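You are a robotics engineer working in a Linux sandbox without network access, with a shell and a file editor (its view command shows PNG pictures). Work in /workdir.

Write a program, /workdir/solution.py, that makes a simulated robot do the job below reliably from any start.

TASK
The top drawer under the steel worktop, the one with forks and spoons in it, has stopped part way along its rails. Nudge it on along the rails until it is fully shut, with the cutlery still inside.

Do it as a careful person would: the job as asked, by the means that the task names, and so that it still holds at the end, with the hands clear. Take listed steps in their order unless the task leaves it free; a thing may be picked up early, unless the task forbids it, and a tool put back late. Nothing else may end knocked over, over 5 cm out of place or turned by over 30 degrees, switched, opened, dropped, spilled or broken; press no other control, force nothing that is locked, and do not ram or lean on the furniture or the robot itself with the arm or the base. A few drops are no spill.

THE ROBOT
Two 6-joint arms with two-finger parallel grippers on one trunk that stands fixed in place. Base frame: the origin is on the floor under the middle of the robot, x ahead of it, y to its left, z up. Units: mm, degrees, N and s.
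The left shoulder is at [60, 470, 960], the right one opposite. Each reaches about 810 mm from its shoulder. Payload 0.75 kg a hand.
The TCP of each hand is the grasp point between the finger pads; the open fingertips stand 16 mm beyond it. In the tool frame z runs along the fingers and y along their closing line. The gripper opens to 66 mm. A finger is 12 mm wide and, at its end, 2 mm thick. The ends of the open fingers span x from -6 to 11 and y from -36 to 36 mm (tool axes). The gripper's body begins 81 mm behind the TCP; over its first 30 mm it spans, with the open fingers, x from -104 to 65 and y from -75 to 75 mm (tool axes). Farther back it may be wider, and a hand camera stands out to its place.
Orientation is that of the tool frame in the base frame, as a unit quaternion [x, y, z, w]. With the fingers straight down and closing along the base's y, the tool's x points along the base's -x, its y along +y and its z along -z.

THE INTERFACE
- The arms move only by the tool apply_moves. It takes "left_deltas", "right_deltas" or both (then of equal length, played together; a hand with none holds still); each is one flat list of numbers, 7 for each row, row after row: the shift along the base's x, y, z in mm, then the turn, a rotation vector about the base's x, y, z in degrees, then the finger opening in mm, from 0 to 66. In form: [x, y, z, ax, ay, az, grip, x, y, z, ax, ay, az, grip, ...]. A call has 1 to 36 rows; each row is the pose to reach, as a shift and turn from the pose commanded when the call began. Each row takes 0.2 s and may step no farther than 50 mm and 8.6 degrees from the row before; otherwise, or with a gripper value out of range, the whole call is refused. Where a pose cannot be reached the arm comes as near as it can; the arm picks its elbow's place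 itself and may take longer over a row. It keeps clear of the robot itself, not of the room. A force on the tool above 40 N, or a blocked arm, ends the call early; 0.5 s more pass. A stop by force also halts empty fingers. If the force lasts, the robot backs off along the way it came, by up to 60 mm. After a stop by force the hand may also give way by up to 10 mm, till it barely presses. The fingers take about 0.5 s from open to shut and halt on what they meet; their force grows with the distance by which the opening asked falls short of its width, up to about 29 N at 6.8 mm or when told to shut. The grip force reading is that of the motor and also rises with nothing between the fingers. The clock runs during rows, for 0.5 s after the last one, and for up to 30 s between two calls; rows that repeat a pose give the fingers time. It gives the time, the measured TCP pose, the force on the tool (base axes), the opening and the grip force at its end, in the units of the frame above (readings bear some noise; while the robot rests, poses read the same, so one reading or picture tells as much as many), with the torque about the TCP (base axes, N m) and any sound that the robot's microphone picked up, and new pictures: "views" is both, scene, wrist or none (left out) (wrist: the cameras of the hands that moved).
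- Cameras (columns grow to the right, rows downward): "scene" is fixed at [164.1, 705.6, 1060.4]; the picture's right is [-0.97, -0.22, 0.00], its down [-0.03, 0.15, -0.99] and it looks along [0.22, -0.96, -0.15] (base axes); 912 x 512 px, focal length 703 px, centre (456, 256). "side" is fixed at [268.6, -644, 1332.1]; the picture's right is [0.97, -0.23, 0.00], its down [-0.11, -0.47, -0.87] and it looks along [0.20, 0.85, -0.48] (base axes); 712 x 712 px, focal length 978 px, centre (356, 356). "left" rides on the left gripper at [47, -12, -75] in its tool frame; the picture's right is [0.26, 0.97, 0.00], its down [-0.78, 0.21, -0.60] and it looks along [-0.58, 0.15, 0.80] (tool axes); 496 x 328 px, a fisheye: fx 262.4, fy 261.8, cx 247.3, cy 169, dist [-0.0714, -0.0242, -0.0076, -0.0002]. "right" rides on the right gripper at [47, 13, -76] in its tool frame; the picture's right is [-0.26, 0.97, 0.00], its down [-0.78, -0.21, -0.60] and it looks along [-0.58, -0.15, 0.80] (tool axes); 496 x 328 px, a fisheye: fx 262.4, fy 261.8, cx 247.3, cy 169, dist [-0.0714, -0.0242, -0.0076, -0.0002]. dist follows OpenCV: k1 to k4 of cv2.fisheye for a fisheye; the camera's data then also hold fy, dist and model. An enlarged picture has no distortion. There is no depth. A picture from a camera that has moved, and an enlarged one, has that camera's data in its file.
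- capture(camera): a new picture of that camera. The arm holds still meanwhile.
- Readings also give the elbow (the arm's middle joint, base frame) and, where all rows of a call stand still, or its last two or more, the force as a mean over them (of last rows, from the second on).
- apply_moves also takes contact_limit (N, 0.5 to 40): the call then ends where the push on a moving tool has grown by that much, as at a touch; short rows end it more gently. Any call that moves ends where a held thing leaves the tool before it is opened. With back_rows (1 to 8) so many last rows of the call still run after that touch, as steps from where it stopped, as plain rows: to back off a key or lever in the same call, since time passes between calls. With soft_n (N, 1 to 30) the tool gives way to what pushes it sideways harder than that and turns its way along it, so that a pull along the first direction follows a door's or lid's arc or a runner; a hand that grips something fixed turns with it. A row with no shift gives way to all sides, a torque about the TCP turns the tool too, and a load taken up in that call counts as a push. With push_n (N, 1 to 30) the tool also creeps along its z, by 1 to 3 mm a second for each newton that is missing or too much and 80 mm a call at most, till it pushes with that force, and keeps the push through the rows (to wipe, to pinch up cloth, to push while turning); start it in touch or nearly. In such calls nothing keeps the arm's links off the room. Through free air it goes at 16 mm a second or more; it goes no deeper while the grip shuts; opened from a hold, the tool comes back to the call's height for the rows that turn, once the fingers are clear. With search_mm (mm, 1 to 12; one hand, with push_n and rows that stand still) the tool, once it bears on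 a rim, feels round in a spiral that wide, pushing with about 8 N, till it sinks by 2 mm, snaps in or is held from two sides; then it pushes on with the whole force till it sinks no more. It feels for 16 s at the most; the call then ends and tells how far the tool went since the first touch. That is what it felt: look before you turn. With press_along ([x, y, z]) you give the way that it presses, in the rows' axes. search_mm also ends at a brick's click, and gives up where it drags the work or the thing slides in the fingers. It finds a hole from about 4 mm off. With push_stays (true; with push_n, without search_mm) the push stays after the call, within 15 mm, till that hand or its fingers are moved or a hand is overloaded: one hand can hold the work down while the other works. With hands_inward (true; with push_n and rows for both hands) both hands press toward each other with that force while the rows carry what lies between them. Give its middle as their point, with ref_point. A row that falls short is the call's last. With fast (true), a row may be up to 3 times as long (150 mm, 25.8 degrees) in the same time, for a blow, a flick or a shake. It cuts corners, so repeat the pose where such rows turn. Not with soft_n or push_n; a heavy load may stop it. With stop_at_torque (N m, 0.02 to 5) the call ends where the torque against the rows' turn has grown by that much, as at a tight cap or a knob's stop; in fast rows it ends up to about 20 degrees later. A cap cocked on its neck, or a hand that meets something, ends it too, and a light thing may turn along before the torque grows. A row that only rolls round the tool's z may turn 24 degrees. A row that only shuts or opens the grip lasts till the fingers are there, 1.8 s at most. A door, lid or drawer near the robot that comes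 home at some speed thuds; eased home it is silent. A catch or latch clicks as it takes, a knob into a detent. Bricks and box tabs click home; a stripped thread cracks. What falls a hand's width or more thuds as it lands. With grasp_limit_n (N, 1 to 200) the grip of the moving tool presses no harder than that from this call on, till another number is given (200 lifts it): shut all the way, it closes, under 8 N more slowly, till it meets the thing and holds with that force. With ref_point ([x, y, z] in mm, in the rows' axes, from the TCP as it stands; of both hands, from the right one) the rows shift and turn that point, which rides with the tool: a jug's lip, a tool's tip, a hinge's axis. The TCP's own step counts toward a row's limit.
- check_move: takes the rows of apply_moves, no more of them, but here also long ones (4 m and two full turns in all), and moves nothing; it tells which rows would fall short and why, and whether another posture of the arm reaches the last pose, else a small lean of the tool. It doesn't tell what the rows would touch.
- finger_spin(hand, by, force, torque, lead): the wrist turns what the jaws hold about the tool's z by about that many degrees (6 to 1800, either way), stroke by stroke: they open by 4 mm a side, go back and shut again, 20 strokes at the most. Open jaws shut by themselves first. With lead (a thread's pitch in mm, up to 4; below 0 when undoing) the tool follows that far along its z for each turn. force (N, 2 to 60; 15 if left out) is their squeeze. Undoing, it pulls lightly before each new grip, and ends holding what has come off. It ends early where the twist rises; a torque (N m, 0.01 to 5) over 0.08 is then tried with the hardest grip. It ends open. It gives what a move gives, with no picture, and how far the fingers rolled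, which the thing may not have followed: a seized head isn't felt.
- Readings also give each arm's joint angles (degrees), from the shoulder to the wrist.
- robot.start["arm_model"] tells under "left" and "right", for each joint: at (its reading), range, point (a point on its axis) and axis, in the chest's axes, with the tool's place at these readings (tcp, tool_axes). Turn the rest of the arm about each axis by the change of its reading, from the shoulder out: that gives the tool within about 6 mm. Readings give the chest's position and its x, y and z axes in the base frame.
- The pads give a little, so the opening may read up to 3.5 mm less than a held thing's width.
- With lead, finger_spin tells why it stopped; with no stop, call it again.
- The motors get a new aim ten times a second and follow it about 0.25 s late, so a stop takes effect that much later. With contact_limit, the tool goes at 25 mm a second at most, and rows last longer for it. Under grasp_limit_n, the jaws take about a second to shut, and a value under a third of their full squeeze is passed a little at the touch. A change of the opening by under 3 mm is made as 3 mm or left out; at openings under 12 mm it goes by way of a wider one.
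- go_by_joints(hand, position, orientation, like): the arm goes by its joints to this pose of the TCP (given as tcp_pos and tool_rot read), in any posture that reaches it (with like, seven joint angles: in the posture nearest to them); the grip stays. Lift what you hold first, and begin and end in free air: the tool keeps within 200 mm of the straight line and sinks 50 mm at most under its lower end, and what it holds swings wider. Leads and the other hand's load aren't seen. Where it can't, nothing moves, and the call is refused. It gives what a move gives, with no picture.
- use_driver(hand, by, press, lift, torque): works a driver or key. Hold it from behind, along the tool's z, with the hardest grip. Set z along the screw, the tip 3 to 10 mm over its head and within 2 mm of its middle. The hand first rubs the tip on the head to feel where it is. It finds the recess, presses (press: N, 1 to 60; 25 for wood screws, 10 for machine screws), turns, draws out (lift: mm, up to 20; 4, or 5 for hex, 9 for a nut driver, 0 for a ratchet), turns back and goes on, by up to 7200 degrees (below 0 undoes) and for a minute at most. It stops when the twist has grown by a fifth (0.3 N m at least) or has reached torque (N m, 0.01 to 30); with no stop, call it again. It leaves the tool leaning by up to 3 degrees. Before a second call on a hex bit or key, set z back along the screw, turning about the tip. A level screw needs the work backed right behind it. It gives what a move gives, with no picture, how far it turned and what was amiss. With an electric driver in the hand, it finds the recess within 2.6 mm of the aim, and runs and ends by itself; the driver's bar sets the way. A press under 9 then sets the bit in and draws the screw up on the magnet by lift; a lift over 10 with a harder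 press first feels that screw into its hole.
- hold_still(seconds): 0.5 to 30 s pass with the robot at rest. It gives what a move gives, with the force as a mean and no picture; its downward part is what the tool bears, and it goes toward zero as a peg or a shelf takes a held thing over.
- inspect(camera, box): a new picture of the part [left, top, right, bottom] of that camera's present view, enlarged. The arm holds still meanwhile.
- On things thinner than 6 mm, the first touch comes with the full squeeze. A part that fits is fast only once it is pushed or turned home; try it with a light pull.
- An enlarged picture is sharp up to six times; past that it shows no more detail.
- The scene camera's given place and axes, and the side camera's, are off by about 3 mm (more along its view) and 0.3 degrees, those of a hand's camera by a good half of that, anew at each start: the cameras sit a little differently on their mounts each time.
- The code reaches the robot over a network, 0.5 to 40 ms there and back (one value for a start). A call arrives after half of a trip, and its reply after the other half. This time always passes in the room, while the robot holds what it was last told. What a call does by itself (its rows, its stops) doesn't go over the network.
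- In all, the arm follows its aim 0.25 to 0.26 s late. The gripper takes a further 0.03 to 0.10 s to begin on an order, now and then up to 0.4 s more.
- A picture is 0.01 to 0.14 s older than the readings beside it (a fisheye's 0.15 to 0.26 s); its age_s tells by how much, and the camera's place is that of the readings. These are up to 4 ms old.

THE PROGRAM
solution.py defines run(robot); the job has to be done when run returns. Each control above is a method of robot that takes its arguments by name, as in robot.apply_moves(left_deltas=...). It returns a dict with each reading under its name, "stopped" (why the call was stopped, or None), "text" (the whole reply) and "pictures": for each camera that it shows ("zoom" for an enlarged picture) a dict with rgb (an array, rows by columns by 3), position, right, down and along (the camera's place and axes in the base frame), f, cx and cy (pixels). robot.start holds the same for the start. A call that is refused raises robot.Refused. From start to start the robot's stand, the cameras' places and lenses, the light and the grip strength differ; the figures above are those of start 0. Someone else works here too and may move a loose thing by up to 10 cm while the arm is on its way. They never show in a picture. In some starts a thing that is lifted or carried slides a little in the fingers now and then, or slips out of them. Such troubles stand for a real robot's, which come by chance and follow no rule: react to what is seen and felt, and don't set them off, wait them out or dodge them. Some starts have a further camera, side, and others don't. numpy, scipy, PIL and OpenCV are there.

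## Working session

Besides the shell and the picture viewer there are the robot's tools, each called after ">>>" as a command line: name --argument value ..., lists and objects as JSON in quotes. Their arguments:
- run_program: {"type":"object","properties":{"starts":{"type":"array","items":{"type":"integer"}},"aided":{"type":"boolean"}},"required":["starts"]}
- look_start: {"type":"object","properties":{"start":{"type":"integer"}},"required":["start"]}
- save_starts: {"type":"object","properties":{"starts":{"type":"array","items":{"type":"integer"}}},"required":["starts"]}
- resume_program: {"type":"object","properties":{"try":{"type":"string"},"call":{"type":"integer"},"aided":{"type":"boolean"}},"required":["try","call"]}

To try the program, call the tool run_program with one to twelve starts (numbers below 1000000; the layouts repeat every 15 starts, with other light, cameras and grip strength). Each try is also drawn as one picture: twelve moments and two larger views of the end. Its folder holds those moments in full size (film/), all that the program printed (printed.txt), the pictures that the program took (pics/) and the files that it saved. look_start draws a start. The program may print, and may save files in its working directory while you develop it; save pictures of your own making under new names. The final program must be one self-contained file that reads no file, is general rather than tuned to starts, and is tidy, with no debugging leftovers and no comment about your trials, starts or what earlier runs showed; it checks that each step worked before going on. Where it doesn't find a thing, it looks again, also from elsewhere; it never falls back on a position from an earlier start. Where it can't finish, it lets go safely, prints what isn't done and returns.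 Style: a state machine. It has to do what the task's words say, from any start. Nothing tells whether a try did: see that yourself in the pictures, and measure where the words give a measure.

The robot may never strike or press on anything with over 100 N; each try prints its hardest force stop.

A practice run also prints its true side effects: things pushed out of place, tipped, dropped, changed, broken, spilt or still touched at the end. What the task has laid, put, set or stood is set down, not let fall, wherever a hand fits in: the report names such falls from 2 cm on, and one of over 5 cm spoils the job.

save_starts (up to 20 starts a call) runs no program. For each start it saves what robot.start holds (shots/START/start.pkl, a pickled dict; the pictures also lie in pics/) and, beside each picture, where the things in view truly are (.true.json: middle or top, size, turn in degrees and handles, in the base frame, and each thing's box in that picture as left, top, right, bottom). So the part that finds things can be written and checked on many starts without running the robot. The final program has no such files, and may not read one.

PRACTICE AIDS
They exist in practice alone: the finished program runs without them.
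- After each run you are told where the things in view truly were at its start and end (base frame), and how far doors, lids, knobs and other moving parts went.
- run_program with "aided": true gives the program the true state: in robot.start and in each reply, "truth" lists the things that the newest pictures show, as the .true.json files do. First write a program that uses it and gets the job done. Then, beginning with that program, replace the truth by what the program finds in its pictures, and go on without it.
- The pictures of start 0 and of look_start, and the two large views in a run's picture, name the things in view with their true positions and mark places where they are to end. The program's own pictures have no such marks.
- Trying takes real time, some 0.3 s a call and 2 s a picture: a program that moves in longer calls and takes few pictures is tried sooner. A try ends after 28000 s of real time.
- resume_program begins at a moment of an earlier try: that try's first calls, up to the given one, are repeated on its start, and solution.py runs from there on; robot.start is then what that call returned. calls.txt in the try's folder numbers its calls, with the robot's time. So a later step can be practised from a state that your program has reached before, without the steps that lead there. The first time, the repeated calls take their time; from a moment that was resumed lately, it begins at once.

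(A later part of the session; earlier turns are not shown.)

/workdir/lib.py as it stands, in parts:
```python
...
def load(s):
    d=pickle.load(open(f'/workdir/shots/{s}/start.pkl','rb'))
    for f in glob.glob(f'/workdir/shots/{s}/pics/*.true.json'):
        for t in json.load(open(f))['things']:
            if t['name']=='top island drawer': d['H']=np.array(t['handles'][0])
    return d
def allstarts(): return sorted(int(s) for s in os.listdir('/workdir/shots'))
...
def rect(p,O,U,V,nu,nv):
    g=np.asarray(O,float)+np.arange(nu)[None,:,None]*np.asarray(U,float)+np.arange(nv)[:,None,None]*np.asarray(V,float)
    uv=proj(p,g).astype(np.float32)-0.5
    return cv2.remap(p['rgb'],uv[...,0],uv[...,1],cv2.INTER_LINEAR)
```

```bash
cd /workdir; cat > solution.py <<'E'
import numpy as np, pickle
from scipy.spatial.transform import Rotation as R
DOWN=R.from_quat([0,1,0,0])
def ori(t): return R.from_euler('y',-t,degrees=True)*DOWN
def run(robot):
    st=robot.start
    def dr(r):
        for t in r.get('truth') or []:
            if t['name']=='top island drawer': return t
    print(type(st['truth']))
    H=np.array(dr(st)['handles'][0])
    hand='left'; sg=1
    last=[st]; log=[]
    def pose():
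        r=last[0]; return np.array(r[hand+'_tcp_pos']),R.from_quat(r[hand+'_tool_rot'])
    cp,cq=pose(); cmd=[cp,cq]; home=(cp,cq)
    def go(p,q,step=25,ang=6,tag='',**kw):
        d=p-cmd[0]; rv=(q*cmd[1].inv()).as_rotvec(degrees=True)
        n=int(max(1,np.ceil(np.linalg.norm(d)/step),np.ceil(np.linalg.norm(rv)/ang)))
        rows=[]
        for i in list(range(1,n+1))+[n,n]: rows+= [*(d*i/n),*(rv*i/n),0]
        r=robot.apply_moves(**{hand+'_deltas':[float(v) for v in rows]},**kw)
        last[0]=r; cmd[0]=p; cmd[1]=q
        mp,mq=pose(); t=dr(r)
        print(tag,'t',r['clock'],'cmd',p.round(1),'err',(mp-p).round(1),(mq*q.inv()).as_rotvec(degrees=True).round(1),'tip',(mp+mq.apply([0,0,16])-H*[1,1,0]).round(1),'F',r[hand+'_force'],r['stopped'],t and t['now'],r[hand+'_joint angles'],r.get('sound'))
        if r['stopped'] or 'sound' in r['text'] : print(r['text'])
        if r.get('pictures'): log.append((tag,r))
        return r
    def tip(p,t,**kw):
        q=ori(t); return go(np.array(p)-q.apply([0,0,16]),q,**kw)
    y=H[1]+sg*150
    tip([H[0]+10,y,960],30,tag='above',views='both')
    tip([H[0]+15,y,800],30,tag='down',views='both')
    for s in [45,70,100,130,160,190,220,240,250,260,270,280,290,300]:
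        r=tip([H[0]+s,y,800],float(np.interp(s,[50,160],[30,65])),step=6,tag='push%d'%s,views='both' if s in(130,250) else 'scene')
        if r['stopped'] or abs(r[hand+'_force'][0])>30: break
    print(r['text'])
    tip([H[0]+150,y,800],65,tag='back',views='both')
    tip([H[0]+80,y,900],55,tag='back2',views='both')
    go(*home,tag='home',views='both')
    print(last[0]['pictures'].keys())
    pickle.dump(log,open('log.pkl','wb'))
E
```

```text
(no output)
```

>>> run_program --starts '[0,1]' --aided true

```text
start 0: the program ran to its end; ended at 28 s after 14 calls; force stops 1, the hardest at 47 N; side effects: none; picture: runs/003_start0/film.png
truly, at the start (base frame, mm): top island drawer middle [590.0, 37.0, 775.0], slid to 200.0 (shut 0.0, open 475.0); right burner knob middle [635.0, -175.0, 926.0], turned to 0.0 degrees (shut 0.0, open 180.0); spoon middle [535.0, -103.0, 765.0], turned -1.0 degrees; spoon middle [535.0, -48.0, 765.0], turned 0.0 degrees; spoon middle [535.0, 7.0, 765.0], turned 1.0 degrees; fork middle [542.0, 67.0, 767.0], turned 1.0 degrees; fork middle [538.0, 107.0, 767.0], turned 0.0 degrees; left burner knob middle [755.0, -175.0, 926.0], turned to 0.0 degrees (shut 0.0, open 180.0); peppered tuna plate middle [715.0, 35.0, 922.0], turned -70.0 degrees; tuna steak middle [721.0, 35.0, 928.0]; fork middle [534.0, 147.0, 767.0], turned -1.0 degrees; burner grate middle [693.0, -387.0, 920.0], turned -89.0 degrees; drip bowl middle [693.0, -387.0, 893.0], turned -90.0 degrees; chopstick middle [766.0, -92.0, 759.0], turned 1.0 degrees; chopstick middle [770.0, -73.0, 759.0], turned 2.0 degrees; fork middle [530.0, 187.0, 767.0], turned -2.0 degrees
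truly, at the end (base frame, mm): top island drawer middle [790.0, 37.0, 775.0], slid to -0.0 (shut 0.0, open 475.0); right burner knob middle [635.0, -175.0, 926.0], turned to 0.0 degrees (shut 0.0, open 180.0); left burner knob middle [755.0, -175.0, 926.0], turned to 0.0 degrees (shut 0.0, open 180.0); peppered tuna plate middle [715.0, 35.0, 922.0], turned -70.0 degrees; tuna steak middle [721.0, 35.0, 928.0]; oven mode dial middle [580.0, -349.0, 726.0], turned to 0.0 degrees (shut 0.0, open 270.0); burner grate middle [693.0, -387.0, 920.0], turned -89.0 degrees; drip bowl middle [693.0, -387.0, 893.0], turned -90.0 degrees; spoon middle [741.0, -48.0, 765.0], turned 0.0 degrees
truly, parts that move: top island drawer slides from 0 (shut) to 475 (open) mm: 200 at the start, -0 to 200 on the way, -0 at the end; right burner knob turns from 0 (shut) to 180 (open) degrees: 0 at the start, 0 to 0 on the way, 0 at the end; left burner knob turns from 0 (shut) to 180 (open) degrees: 0 at the start, 0 to 0 on the way, 0 at the end; oven mode dial turns from 0 (shut) to 270 (open) degrees: 0 at the start, 0 to 0 on the way, 0 at the end; second island drawer slides from 0 (shut) to 475 (open) mm: 0 at the start, 0 to 0 on the way, 0 at the end
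] None
clock: 20.8
left_tcp_pos: [563.3, 186.2, 808.0]
left_tool_rot: [0.006, 0.846, -0.006, 0.534]
left_force: [-0.9, -3.4, 0.8]
left_ft_torque: [0.03, 0.22, -0.23]
left_opening: 0.3
left_grip_force: 1.0
left_joint angles: [41.0, 43.7, 0.0, 100.0, -117.6, 40.8, 144.7]
left_elbow: [249.2, 305.8, 1135.8]
right_tcp_pos: [394.1, -136.7, 977.1]
right_tool_rot: [-0.001, 1.0, -0.005, -0.005]
right_force: [-6.3, -7.4, -4.1]
right_ft_torque: [0.27, -0.2, 0.04]
right_opening: 66.0
right_grip_force: 0.2
right_joint angles: [44.9, 24.0, 0.0, 72.3, 0.0, 84.5, 44.8]
right_elbow: [185.0, -345.0, 1210.0]
left joints allow a turn about the tool's z of: [320.0, -30.0]
chest position: [-0.2, -0.1, 960.0]
chest axes: [[1.0, 0.0, 0.0003], [0.0, 1.0, 0.0], [-0.0003, 0.0, 1.0]]
stops so far: 1, the hardest at 47 N
stopped in row 3 (left hand): the force on the tool passed its limit at 47 N (the readings are from after the stop); the commanded pose is now the measured one
clock: 20.8
left_tcp_pos: [563.3, 186.2, 808.0]
left_tool_rot: [0.006, 0.846, -0.006, 0.534]
left_force: [-0.9, -3.4, 0.8]
left_ft_torque: [0.03, 0.22, -0.23]
left_opening: 0.3
left_grip_force: 1.0
left_joint angles: [41.0, 43.7, 0.0, 100.0, -117.6, 40.8, 144.7]
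left_elbow: [249.2, 305.8, 1135.8]
right_tcp_pos: [394.1, -136.7, 977.1]
right_tool_rot: [-0.001, 1.0, -0.005, -0.005]
right_force: [-6.3, -7.4, -4.1]
right_ft_torque: [0.27, -0.2, 0.04]
right_opening: 66.0
right_grip_force: 0.2
right_joint angles: [44.9, 24.0, 0.0, 72.3, 0.0, 84.5, 44.8]
right_elbow: [185.0, -345.0, 1210.0]
left joints allow a turn about the tool's z of: [320.0, -30.0]
chest position: [-0.2, -0.1, 960.0]
chest axes: [[1.0, 0.0, 0.0003], [0.0, 1.0, 0.0], [-0.0003, 0.0, 1.0]]
stops so far: 1, the hardest at 47 N
stopped in row 3 (left hand): the force on the tool passed its limit at 47 N (the readings are from after the stop); the commanded pose is now the measured one
back t 22.6 cmd [479.5 187.  806.8] err [-16.2   3.4  -6.3] [ 1.   1.  -0.9] tip [133.7 153.3 793.5] F [9.8, -9.1, -12.7] None -0.0 [51.2, 37.8, 0.0, 117.4, -115.6, 50.4, 154.1] None
back2 t 24.6 cmd [410.9 187.  909.2] err [-12.    0.9  -0.4] [ 0.5  0.1 -0.7] tip [ 68.  150.8 899.6] F [7.0, -12.9, -8.9] None -0.0 [58.0, 12.6, 0.0, 123.6, -83.2, 44.0, 122.1] None
home t 27.5 cmd [ 267.5  112.2 1066.5] err [-12.8   1.5   8.9] [-0.6 -0.6  0.5] tip [ -89.2   76.7 1059.4] F [-8.5, 15.1, -9.7] None -0.0 [61.4, 9.3, 0.0, 75.1, -0.1, 95.5, 61.8] None
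dict_keys(['scene', 'left'])

start 1: the program ran to its end; ended at 26 s after 13 calls; force stops 1, the hardest at 63 N; side effects: none; picture: runs/003_start1/film.png
truly, at the start (base frame, mm): top island drawer middle [540.0, -13.0, 775.0], slid to 200.0 (shut 0.0, open 475.0); right burner knob middle [585.0, -225.0, 926.0], turned to 0.0 degrees (shut 0.0, open 180.0); fork middle [480.0, 137.0, 767.0], turned -2.0 degrees; fork middle [484.0, 97.0, 767.0], turned -1.0 degrees; fork middle [488.0, 57.0, 767.0], turned 0.0 degrees; fork middle [492.0, 17.0, 767.0], turned 1.0 degrees; spoon middle [485.0, -153.0, 765.0], turned -1.0 degrees; spoon middle [485.0, -98.0, 765.0], turned 0.0 degrees; spoon middle [485.0, -43.0, 765.0], turned 1.0 degrees; serving plate middle [660.0, 285.0, 922.0], turned -90.0 degrees; peppered tuna plate middle [665.0, -15.0, 922.0], turned -70.0 degrees; tuna steak middle [671.0, -15.0, 928.0]; left burner knob middle [705.0, -225.0, 926.0], turned to 0.0 degrees (shut 0.0, open 180.0); oven mode dial middle [530.0, -399.0, 726.0], turned to 0.0 degrees (shut 0.0, open 270.0); burner grate middle [643.0, -437.0, 920.0], turned -89.0 degrees; drip bowl middle [643.0, -437.0, 893.0], turned -90.0 degrees
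truly, at the end (base frame, mm): top island drawer middle [740.0, -13.0, 775.0], slid to -0.0 (shut 0.0, open 475.0); right burner knob middle [585.0, -225.0, 926.0], turned to 0.0 degrees (shut 0.0, open 180.0); serving plate middle [660.0, 285.0, 922.0], turned -90.0 degrees; peppered tuna plate middle [665.0, -15.0, 922.0], turned -70.0 degrees; tuna steak middle [671.0, -15.0, 928.0]; left burner knob middle [705.0, -225.0, 926.0], turned to 0.0 degrees (shut 0.0, open 180.0); oven mode dial middle [530.0, -399.0, 726.0], turned to 0.0 degrees (shut 0.0, open 270.0); burner grate middle [643.0, -437.0, 920.0], turned -89.0 degrees; drip bowl middle [643.0, -437.0, 893.0], turned -90.0 degrees
truly, parts that move: top island drawer slides from 0 (shut) to 475 (open) mm: 200 at the start, 0 to 200 on the way, -0 at the end; right burner knob turns from 0 (shut) to 180 (open) degrees: 0 at the start, 0 to 0 on the way, 0 at the end; left burner knob turns from 0 (shut) to 180 (open) degrees: 0 at the start, 0 to 0 on the way, 0 at the end; oven mode dial turns from 0 (shut) to 270 (open) degrees: 0 at the start, 0 to 0 on the way, 0 at the end; pan cupboard door turns from 0 (shut) to 108 (open) degrees: 0 at the start, 0 to 0 on the way, 0 at the end; second island drawer slides from 0 (shut) to 475 (open) mm: 0 at the start, 0 to 0 on the way, 0 at the end; third island drawer slides from 0 (shut) to 475 (open) mm: 0 at the start, 0 to 0 on the way, 0 at the end
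.3, 47.5, 141.8] None
clock: 19.5
left_tcp_pos: [503.7, 138.7, 807.4]
left_tool_rot: [0.0, 0.845, 0.0, 0.534]
left_force: [-3.9, -0.7, 4.2]
left_ft_torque: [-0.01, 0.03, 0.29]
left_opening: 0.0
left_grip_force: 0.0
left_joint angles: [51.5, 43.3, 0.0, 101.2, -106.3, 47.5, 141.8]
left_elbow: [215.0, 275.2, 1138.1]
right_tcp_pos: [317.3, -156.6, 1025.6]
right_tool_rot: [-0.001, 1.0, -0.005, -0.003]
right_force: [0.6, 1.0, -1.0]
right_ft_torque: [0.04, -0.03, 0.03]
right_opening: 66.0
right_grip_force: 0.0
right_joint angles: [50.7, 9.6, 0.0, 84.3, -0.1, 86.8, 50.6]
right_elbow: [129.1, -385.9, 1246.0]
left joints allow a turn about the tool's z of: [310.0, -30.0]
chest position: [-0.2, -0.0, 959.9]
chest axes: [[1.0, 0.0, 0.0002], [0.0, 1.0, 0.0], [-0.0002, 0.0, 1.0]]
stops so far: 1, the hardest at 63 N
stopped in row 5 (left hand): the force on the tool passed its limit at 63 N (the readings are from after the stop); the commanded pose is now the measured one
clock: 19.5
left_tcp_pos: [503.7, 138.7, 807.4]
left_tool_rot: [0.0, 0.845, 0.0, 0.534]
left_force: [-3.9, -0.7, 4.2]
left_ft_torque: [-0.01, 0.03, 0.29]
left_opening: 0.0
left_grip_force: 0.0
left_joint angles: [51.5, 43.3, 0.0, 101.2, -106.3, 47.5, 141.8]
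left_elbow: [215.0, 275.2, 1138.1]
right_tcp_pos: [317.3, -156.6, 1025.6]
right_tool_rot: [-0.001, 1.0, -0.005, -0.003]
right_force: [0.6, 1.0, -1.0]
right_ft_torque: [0.04, -0.03, 0.03]
right_opening: 66.0
right_grip_force: 0.0
right_joint angles: [50.7, 9.6, 0.0, 84.3, -0.1, 86.8, 50.6]
right_elbow: [129.1, -385.9, 1246.0]
left joints allow a turn about the tool's z of: [310.0, -30.0]
chest position: [-0.2, -0.0, 959.9]
chest axes: [[1.0, 0.0, 0.0002], [0.0, 1.0, 0.0], [-0.0002, 0.0, 1.0]]
stops so far: 1, the hardest at 63 N
stopped in row 5 (left hand): the force on the tool passed its limit at 63 N (the readings are from after the stop); the commanded pose is now the measured one
back t 21.2 cmd [429.5 137.  806.8] err [-13.8   3.8  -5.7] [ 1.3  0.5 -0.5] tip [136.1 153.8 794.2] F [7.4, -11.5, -11.5] None -0.0 [62.0, 39.4, 0.0, 113.5, -102.9, 54.8, 149.1] None
back2 t 23.2 cmd [360.9 137.  909.2] err [-12.8   1.6  -3.5] [ 1.   0.2 -0.2] tip [ 67.2 151.7 896.5] F [3.9, -6.2, -8.4] None -0.0 [69.4, 16.4, 0.0, 118.1, -74.2, 52.9, 121.3] None
home t 26.1 cmd [329.7 128.9 996.6] err [-15.3   0.1   7.2] [ 0.  -0.2  0.1] tip [ 20.3 142.1 987.8] F [-12.8, 14.9, -7.5] None -0.0 [53.3, 13.8, 0.0, 82.7, 0.0, 84.1, 53.3] None
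dict_keys(['scene', 'left'])
```

```bash
cd /workdir; for s in 0 1; do grep cmd runs/003_start$s/printed.txt; done; ls runs/003_start0 runs/003_start0/pics runs/003_start0/film; cat runs/003_start0/calls.txt | cut -c1-200
```

```text
above t 2.2 cmd [346.  187.  973.9] err [-1.1  0.2 -6.3] [ 0.8  0.7 -0.4] tip [  8.7 150.3 953.7] F [8.4, -13.6, 0.2] None 200.0 [56.6, 1.0, 0.0, 112.0, -30.5, 54.5, 71.3] None
down t 4.5 cmd [351.  187.  813.9] err [-1.9 -0.1  7.8] [-0.8 -0.7 -0.2] tip [ 13.3 149.7 807.9] F [0.9, -2.3, 5.6] None 200.0 [56.3, 17.9, 0.0, 123.3, -53.2, 31.3, 100.9] None
push45 t 6.5 cmd [381.  187.  813.9] err [-6.4  3.9  4.3] [-0.2 -0.1 -0.5] tip [ 38.6 153.8 804.4] F [-12.8, 8.7, 6.0] None 194.2 [52.4, 20.0, 0.0, 120.1, -51.2, 30.2, 94.8] None
push70 t 8.3 cmd [404.5 187.  812.9] err [-6.2  2.6  2.6] [-0.2  0.5 -0.8] tip [ 63.7 152.4 802.5] F [-11.2, 10.5, 6.0] None 168.8 [51.5, 22.7, 0.0, 119.3, -65.5, 29.7, 107.2] None
push100 t 10.2 cmd [432.5 187.  811.1] err [-5.8  2.5  1.3] [-0.4  0.3 -0.5] tip [ 94.1 152.3 801.2] F [-10.1, 10.5, 7.5] None 138.3 [51.2, 26.9, 0.0, 119.0, -88.5, 33.3, 128.7] None
push130 t 12.2 cmd [460.8 187.  809.1] err [-7.4  2.8  0.5] [-0.   0.7 -0.9] tip [122.5 152.6 800.4] F [-11.5, 9.5, 8.5] None 110.2 [50.3, 31.8, 0.0, 117.7, -104.7, 39.9, 142.9] None
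push160 t 14.2 cmd [489.5 187.  806.8] err [-6.   3.5 -0.3] [ 0.1  0.7 -1.2] tip [153.9 153.2 799.6] F [-12.7, 8.9, 8.4] None 79.7 [48.6, 37.9, 0.0, 115.0, -117.4, 48.4, 153.2] None
push190 t 16.1 cmd [519.5 187.  806.8] err [-6.9  3.2 -0.4] [-0.1  0.4 -1. ] tip [183.  152.9 799.5] F [-13.1, 10.2, 7.2] None 50.5 [45.5, 39.9, 0.0, 110.1, -118.4, 46.1, 150.9] None
push220 t 18.1 cmd [549.5 187.  806.8] err [-5.4  2.8 -0.3] [-0.1  0.4 -1. ] tip [214.5 152.5 799.6] F [-14.1, 9.3, 7.1] None 19.1 [42.4, 42.2, 0.0, 104.4, -118.9, 43.0, 147.8] None
push240 t 19.8 cmd [569.5 187.  806.8] err [-6.   1.8  1.4] [-0.1  0.1 -0.9] tip [234.  151.6 801.4] F [-20.7, 11.9, 10.8] None -0.0 [40.7, 43.6, 0.0, 100.6, -118.6, 41.2, 145.5] None
push250 t 20.8 cmd [579.5 187.  806.8] err [-16.2  -0.8   1.2] [-0.2  0.5 -0.9] tip [233.7 148.9 801.1] F [-0.9, -3.4, 0.8] stopped in row 3 (left hand): the force on the tool passed its limit at 47 N (the readings are from after the stop); the commanded pose is now the measured one -0.0 [41.0, 43.7, 0.0, 100.0, -117.6, 40.8, 144.7] None
back t 22.6 cmd [479.5 187.  806.8] err [-16.2   3.4  -6.3] [ 1.   1.  -0.9] tip [133.7 153.3 793.5] F [9.8, -9.1, -12.7] None -0.0 [51.2, 37.8, 0.0, 117.4, -115.6, 50.4, 154.1] None
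back2 t 24.6 cmd [410.9 187.  909.2] err [-12.    0.9  -0.4] [ 0.5  0.1 -0.7] tip [ 68.  150.8 899.6] F [7.0, -12.9, -8.9] None -0.0 [58.0, 12.6, 0.0, 123.6, -83.2, 44.0, 122.1] None
home t 27.5 cmd [ 267.5  112.2 1066.5] err [-12.8   1.5   8.9] [-0.6 -0.6  0.5] tip [ -89.2   76.7 1059.4] F [-8.5, 15.1, -9.7] None -0.0 [61.4, 9.3, 0.0, 75.1, -0.1, 95.5, 61.8] None
above t 2.2 cmd [296.  137.  973.9] err [ 0.5 -0.5 -4.7] [ 1.1  0.2 -0.3] tip [ 10.5 149.7 955.3] F [6.3, -15.5, 0.8] None 200.0 [67.7, 4.8, 0.0, 107.0, -32.1, 61.0, 81.1] None
down t 4.5 cmd [301.  137.  813.9] err [-0.7 -1.3  8.3] [-0.7 -0.7 -0.7] tip [ 14.5 148.5 808.4] F [0.1, -4.3, 5.7] None 200.0 [67.3, 20.6, 0.0, 118.2, -48.7, 38.1, 105.2] None
push45 t 6.5 cmd [331.  137.  813.9] err [-5.4  3.8  3.9] [ 0.2 -0.3 -0.8] tip [ 39.7 153.7 804. ] F [-10.6, 11.3, 4.9] None 187.8 [63.3, 22.3, 0.0, 116.2, -48.1, 36.9, 100.6] None
push70 t 8.2 cmd [354.5 137.  812.9] err [-6.8  2.5  3.1] [ 0.   0.4 -0.8] tip [ 63.1 152.4 803.1] F [-10.5, 12.7, 5.0] None 163.0 [62.6, 24.5, 0.0, 115.7, -59.4, 36.9, 110.0] None
push100 t 10.2 cmd [382.5 137.  811.1] err [-7.4  0.5  2. ] [-0.   0.5 -1.1] tip [ 92.5 150.3 801.9] F [-10.2, 11.0, 6.1] None 131.7 [62.3, 28.4, 0.0, 115.4, -77.6, 39.7, 126.0] None
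push130 t 12.2 cmd [410.8 137.  809.1] err [-8.2 -0.2  0.6] [ 0.2  0.4 -1.4] tip [121.7 149.5 800.5] F [-10.5, 10.6, 6.7] None 101.6 [61.5, 33.4, 0.0, 114.3, -93.1, 45.4, 139.0] None
push160 t 14.1 cmd [439.5 137.  806.8] err [-8.6 -0.8 -0.6] [ 0.6  0.6 -1.8] tip [151.3 148.8 799.3] F [-10.6, 8.1, 7.3] None 71.6 [59.9, 39.1, 0.0, 112.0, -105.0, 52.6, 148.1] None
push190 t 16.1 cmd [469.5 137.  806.8] err [-7.9 -0.4  1.1] [ 0.4  0.3 -1.5] tip [182.1 149.3 801.1] F [-12.7, 9.5, 5.2] None 41.3 [56.1, 40.6, 0.0, 108.0, -106.7, 50.5, 146.0] None
push220 t 18.0 cmd [499.5 137.  806.8] err [-3.8  2.4  1.9] [ 0.3  0.  -0.7] tip [216.2 152.3 801.9] F [-10.0, 10.4, 6.8] None 0.0 [52.2, 42.6, 0.0, 103.1, -107.7, 48.2, 143.3] None
push240 t 19.5 cmd [519.5 137.  806.8] err [-15.8   1.7   0.6] [0.  0.4 0. ] tip [224.2 151.7 800.5] F [-3.9, -0.7, 4.2] stopped in row 5 (left hand): the force on the tool passed its limit at 63 N (the readings are from after the stop); the commanded pose is now the measured one -0.0 [51.5, 43.3, 0.0, 101.2, -106.3, 47.5, 141.8] None
back t 21.2 cmd [429.5 137.  806.8] err [-13.8   3.8  -5.7] [ 1.3  0.5 -0.5] tip [136.1 153.8 794.2] F [7.4, -11.5, -11.5] None -0.0 [62.0, 39.4, 0.0, 113.5, -102.9, 54.8, 149.1] None
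back2 t 23.2 cmd [360.9 137.  909.2] err [-12.8   1.6  -3.5] [ 1.   0.2 -0.2] tip [ 67.2 151.7 896.5] F [3.9, -6.2, -8.4] None -0.0 [69.4, 16.4, 0.0, 118.1, -74.2, 52.9, 121.3] None
home t 26.1 cmd [329.7 128.9 996.6] err [-15.3   0.1   7.2] [ 0.  -0.2  0.1] tip [ 20.3 142.1 987.8] F [-12.8, 14.9, -7.5] None -0.0 [53.3, 13.8, 0.0, 82.7, 0.0, 84.1, 53.3] None
runs/003_start0:
calls.txt
film
film.png
log.pkl
pics
printed.txt
solution.py

runs/003_start0/film:
00_0s.png
01_2s.png
02_7s.png
03_8s.png
04_10s.png
05_14s.png
06_16s.png
07_20s.png
08_21s.png
09_23s.png
10_28s.png
11_28s.png

runs/003_start0/pics:
000_left.json
000_left.png
000_right.json
000_right.png
000_scene.json
000_scene.png
000_side.json
000_side.png
001_left.json
001_left.png
001_scene.json
001_scene.png
002_left.json
002_left.png
002_scene.json
002_scene.png
003_scene.json
003_scene.png
004_scene.json
004_scene.png
005_scene.json
005_scene.png
006_left.json
006_left.png
006_scene.json
006_scene.png
007_scene.json
007_scene.png
008_scene.json
008_scene.png
009_scene.json
009_scene.png
010_scene.json
010_scene.png
011_left.json
011_left.png
011_scene.json
011_scene.png
012_left.json
012_left.png
012_scene.json
012_scene.png
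013_left.json
013_left.png
013_scene.json
013_scene.png
014_left.json
014_left.png
014_scene.json
014_scene.png
1 2.2 s apply_moves
2 4.5 s apply_moves
3 6.5 s apply_moves
4 8.3 s apply_moves
5 10.2 s apply_moves
6 12.2 s apply_moves
7 14.2 s apply_moves
8 16.1 s apply_moves
9 18.1 s apply_moves
10 19.8 s apply_moves
11 20.8 s apply_moves
12 22.6 s apply_moves
13 24.6 s apply_moves
14 27.5 s apply_moves
```

View /workdir/runs/003_start1/film.png

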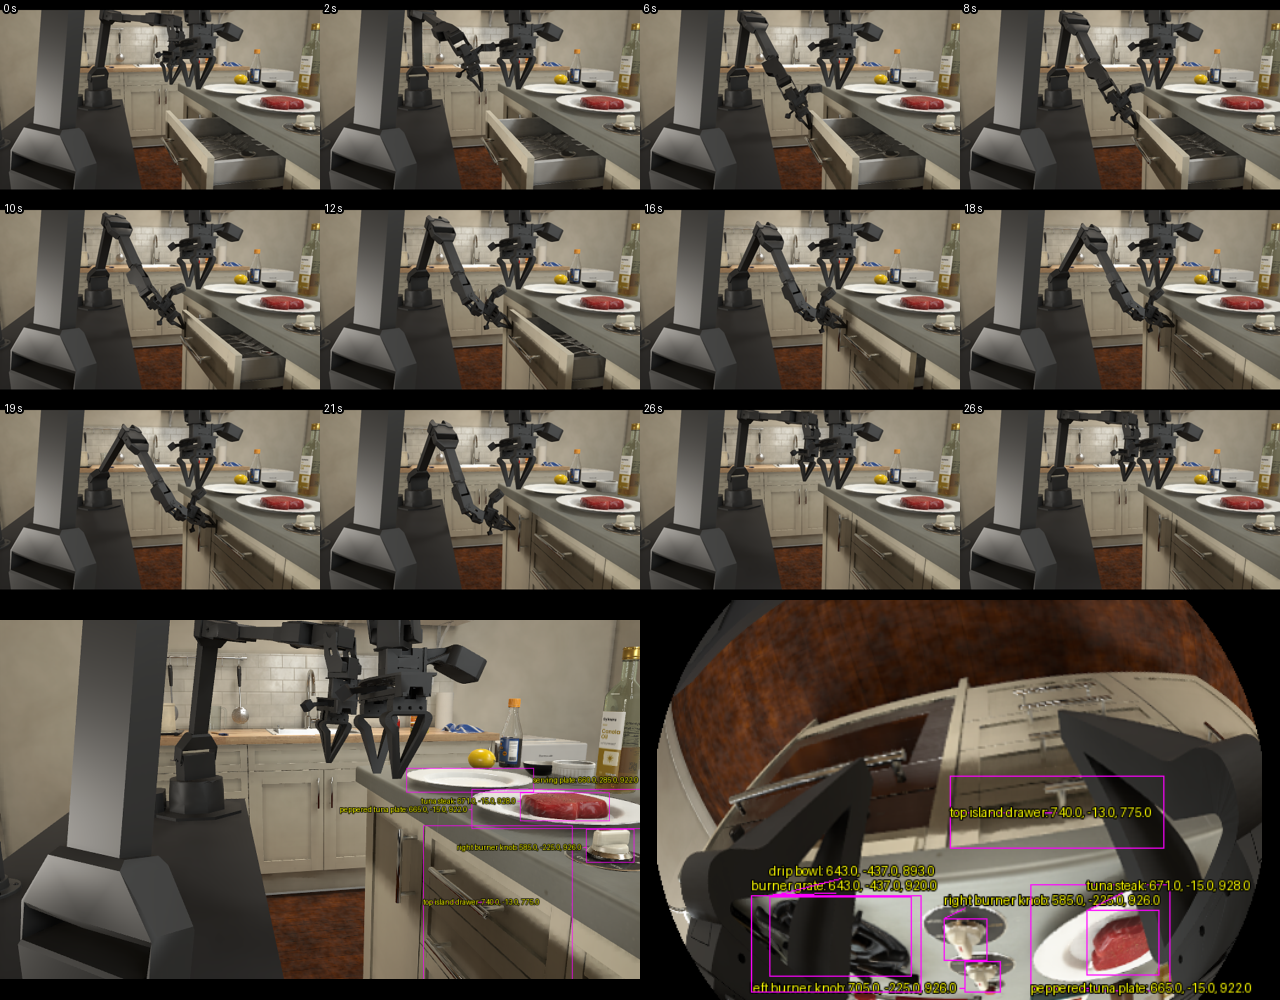

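```bash
cd /workdir; cat > a1.py <<'E'
from lib import *
a=cv2.imread('runs/003_start0/pics/011_scene.png')[150:512,0:560]
b=cv2.imread('runs/003_start1/pics/010_scene.png')[100:462,300:860]
c=cv2.imread('runs/003_start1/pics/002_scene.png')[100:462,200:760]
d=cv2.resize(cv2.imread('runs/003_start1/pics/010_left.png'),(560,362))
cv2.imwrite('v/a.png',cv2.resize(np.vstack([np.hstack([a,b]),np.hstack([c,d])]),None,fx=1.4,fy=1.4,interpolation=cv2.INTER_CUBIC))
# median rectified views in the drawer's frame
D=[load(s) for s in allstarts()]
def med(O,U,V,nu,nv,ok):
    st=[]
    for d in D:
        for c in('scene','side'):
            p=d['pictures'][c]
            if not ok(p['position']-d['H']*[1,1,0]): continue
            r=rect(p,np.array(O)+d['H']*[1,1,0],U,V,nu,nv).astype(np.float32); r[r.sum(2)==0]=np.nan; st.append(r)
    print(len(st))
    return np.nan_to_num(np.nanmedian(st,0)).astype(np.uint8)
f=med([37,300,900],[0,-.5,0],[0,0,-.5],1200,420,lambda o:o[0]<-250 and o[2]<1500)
g=med([237,700,950],[0,-1,0],[0,0,-1],1200,520,lambda o:o[0]<-100 and o[2]<1500)
cv2.imwrite('v/b.png',np.vstack([f,g])[:,:,::-1])
E
python3 a1.py 2>/dev/null
```

```text
(no output)
```

View /workdir/v/a.png

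```text
The path /workdir/v/a.png does not exist. Please provide a valid path.
```

View /workdir/v/b.png

```text
The path /workdir/v/b.png does not exist. Please provide a valid path.
```

```bash
cd /workdir; python3 a1.py 2>&1 | tail -5; ls runs/003_start1/pics | grep left.png; sed -i 's#003_start1/pics/010_left#003_start0/pics/011_left#' a1.py; python3 a1.py 2>&1 | tail -5
```

```text
Traceback (most recent call last):
  File "/workdir/a1.py", line 5, in <module>
    d=cv2.resize(cv2.imread('runs/003_start1/pics/010_left.png'),(560,362))
cv2.error: OpenCV(4.12.0) /io/opencv/modules/imgproc/src/resize.cpp:4208: error: (-215:Assertion failed) !ssize.empty() in function 'resize'

000_left.png
001_left.png
002_left.png
006_left.png
011_left.png
012_left.png
013_left.png
20
31
```

View /workdir/v/a.png

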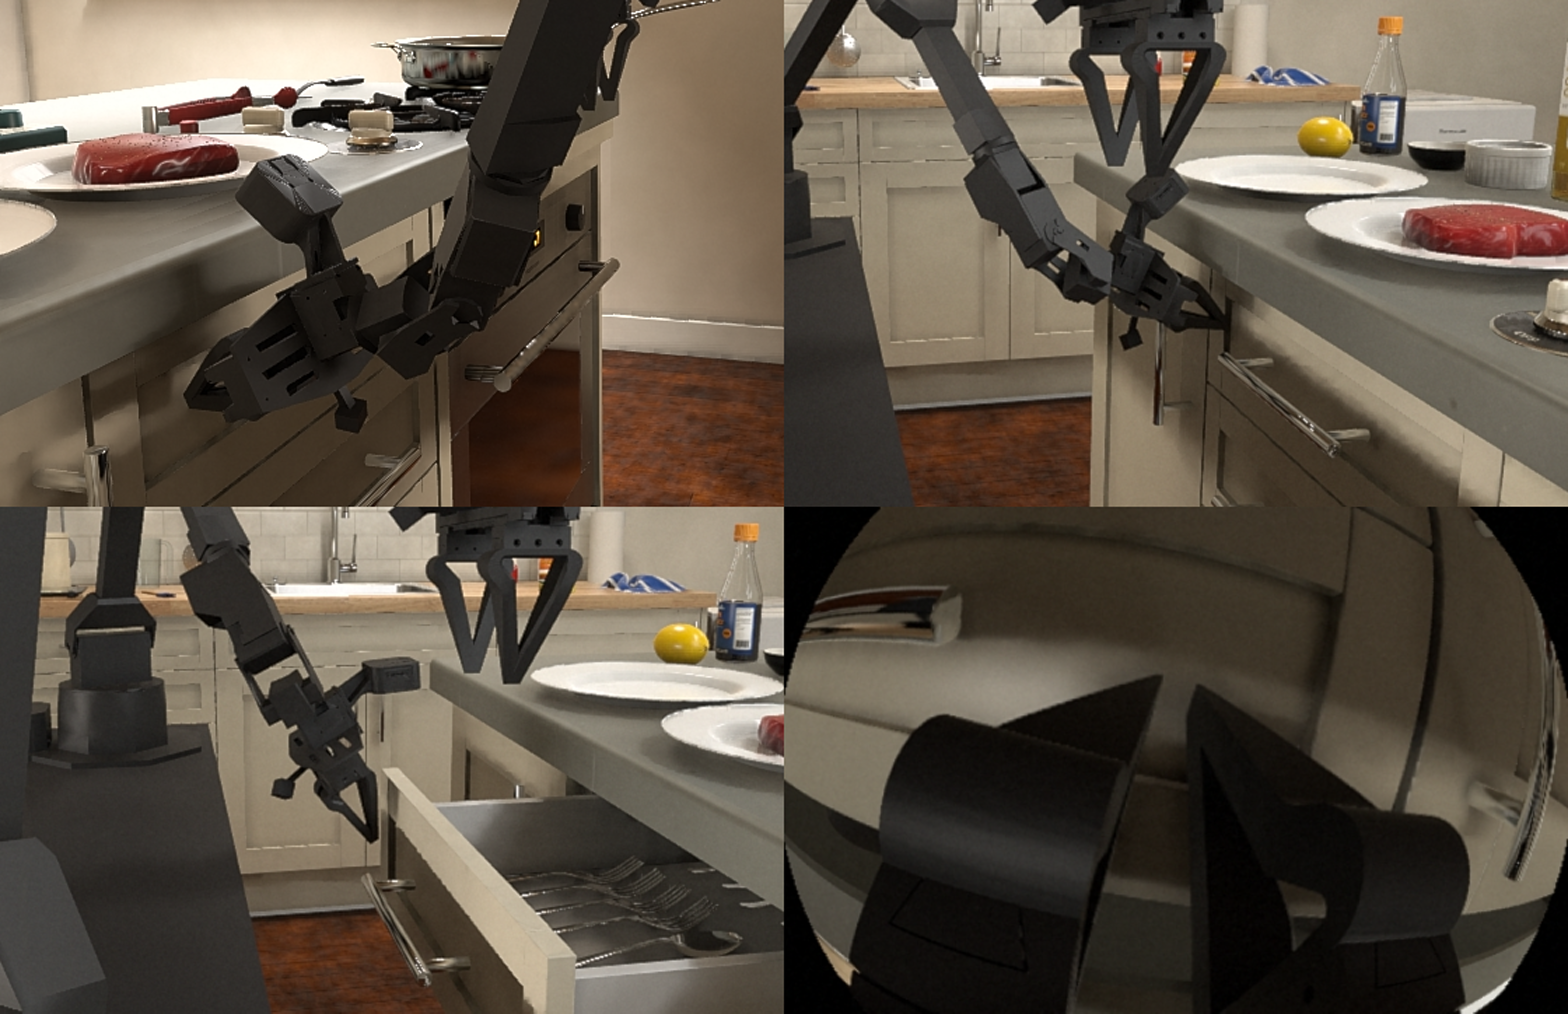

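View /workdir/v/b.png

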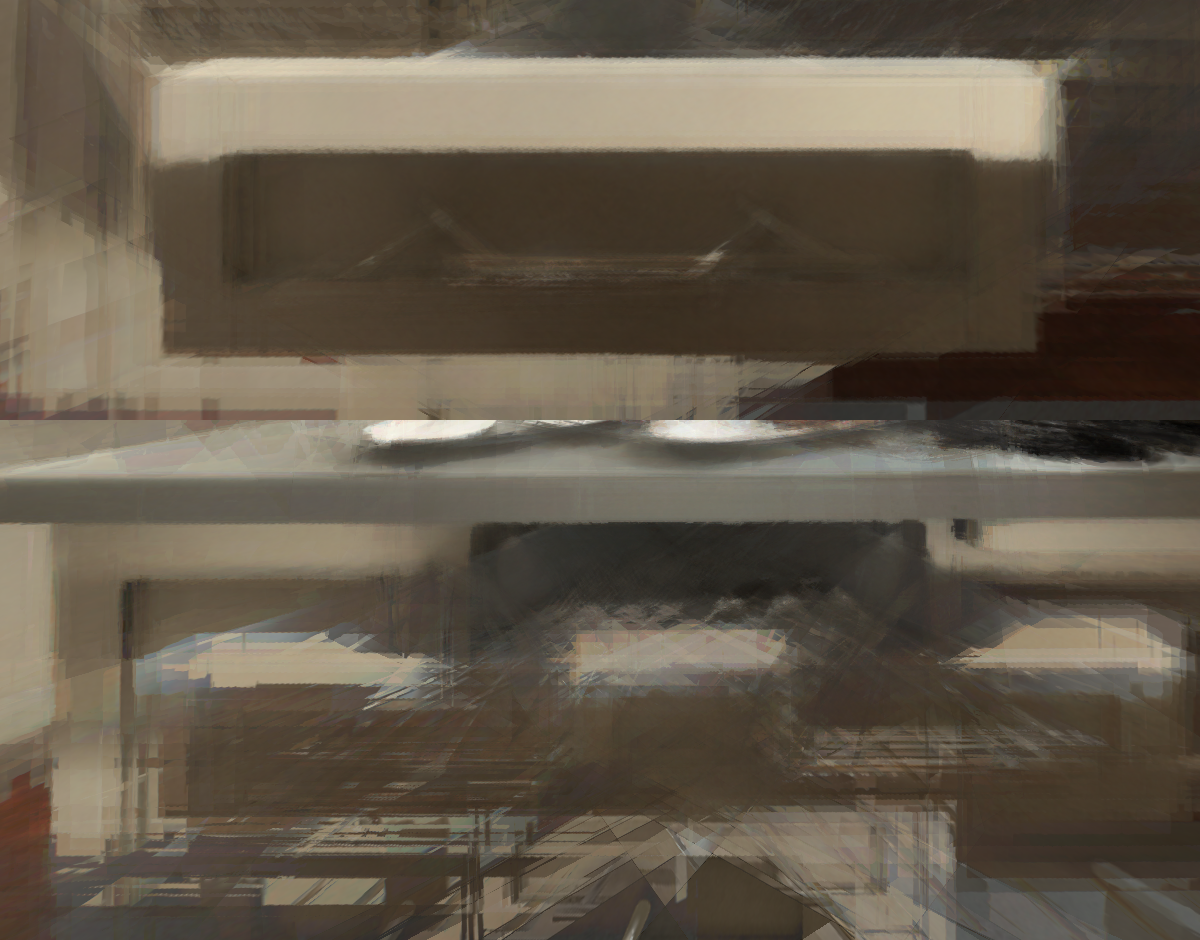

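```bash
cd /workdir; cat > solution.py <<'E'
import numpy as np, pickle
from scipy.spatial.transform import Rotation as R
DOWN=R.from_quat([0,1,0,0])
def ori(t): return R.from_euler('y',-t,degrees=True)*DOWN
def run(robot):
    st=robot.start
    def dr(r):
        for t in r.get('truth') or []:
            if t['name']=='top island drawer': return t
    H=np.array(dr(st)['handles'][0])
    sg=-1 if st['pictures']['scene']['position'][1]>0 else 1
    hand='left' if sg>0 else 'right'
    last=[st]; log=[('start',200,st['pictures'])]
    def pose():
        r=last[0]; return np.array(r[hand+'_tcp_pos']),R.from_quat(r[hand+'_tool_rot'])
    cp,cq=pose(); cmd=[cp,cq]; home=(cp,cq)
    def go(p,q,step=25,ang=6,tag='',grip=0,**kw):
        d=p-cmd[0]; rv=(q*cmd[1].inv()).as_rotvec(degrees=True)
        n=int(max(1,np.ceil(np.linalg.norm(d)/step),np.ceil(np.linalg.norm(rv)/ang)))
        rows=[]
        for i in list(range(1,n+1))+[n,n]: rows+= [*(d*i/n),*(rv*i/n),grip]
        if tag=='above': print(robot.check_move(**{hand+'_deltas':[float(v) for v in rows]}),robot.check_move(**{hand+'_deltas':[0,0,0,0,0,0,0,900,0,0,0,0,0,0]}))
        r=robot.apply_moves(**{hand+'_deltas':[float(v) for v in rows]},**kw)
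        last[0]=r; cmd[0]=p; cmd[1]=q
        mp,mq=pose(); t=dr(r)
        print(tag,'t',r['clock'],'cmd',p.round(1),'err',(mp-p).round(1),'tip',(mp+mq.apply([0,0,16])-H*[1,1,0]).round(1),'F',r[hand+'_force'],r['stopped'],t and t['now'],[ (k,r[k]) for k in r if k not in st and 'joints allow' not in k])
        if r['stopped']: cmd[0],cmd[1]=mp,mq
        return r
    def tip(p,t,**kw):
        q=ori(t); return go(np.array(p)-q.apply([0,0,16]),q,**kw)
    def shot(tag,cams):
        P={};now=None
        for c in cams:
            r=robot.capture(camera=c); P.update(r['pictures']); t=dr(r)
            if t: now=t['now']
        log.append((tag,now,P)); print('shot',tag,now)
    y=H[1]+sg*150
    tip([H[0]+5,y,960],30,tag='above',grip=66); shot('above',['scene','side',hand])
    tip([H[0]+5,y,795],30,tag='down',step=10,contact_limit=20)
    tip([H[0]+60,y,795],30,tag='touch',step=5,contact_limit=20)
    tip([H[0]+160,y,795],65,tag='push',step=5,contact_limit=20,views='scene')
    for s in [215,227]:
        tip([H[0]+s,y,795],65,tag='push%d'%s,step=3,contact_limit=20)
        tip([H[0]+150,y,800],65,tag='back')
        tip([H[0]+40,y,950],35,tag='back2',grip=66); shot('p%d'%s,['scene','side',hand])
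        tip([H[0]+150,y,795],65,tag='in')
    tip([H[0]+222,y,795],65,tag='in',step=5)
    for s in range(225,275,3):
        r=tip([H[0]+s,y,795],65,step=1.5,tag='push%d'%s,views='wrist')
        if r['stopped'] or abs(r[hand+'_force'][0])>27: break
    tip([H[0]+150,y,800],65,tag='back')
    tip([H[0]+40,y,950],35,tag='back2',grip=66); shot('end',['scene','side',hand])
    pickle.dump((H,log),open('log.pkl','wb'))
E
cp solution.py collect.py
```

```text
(no output)
```

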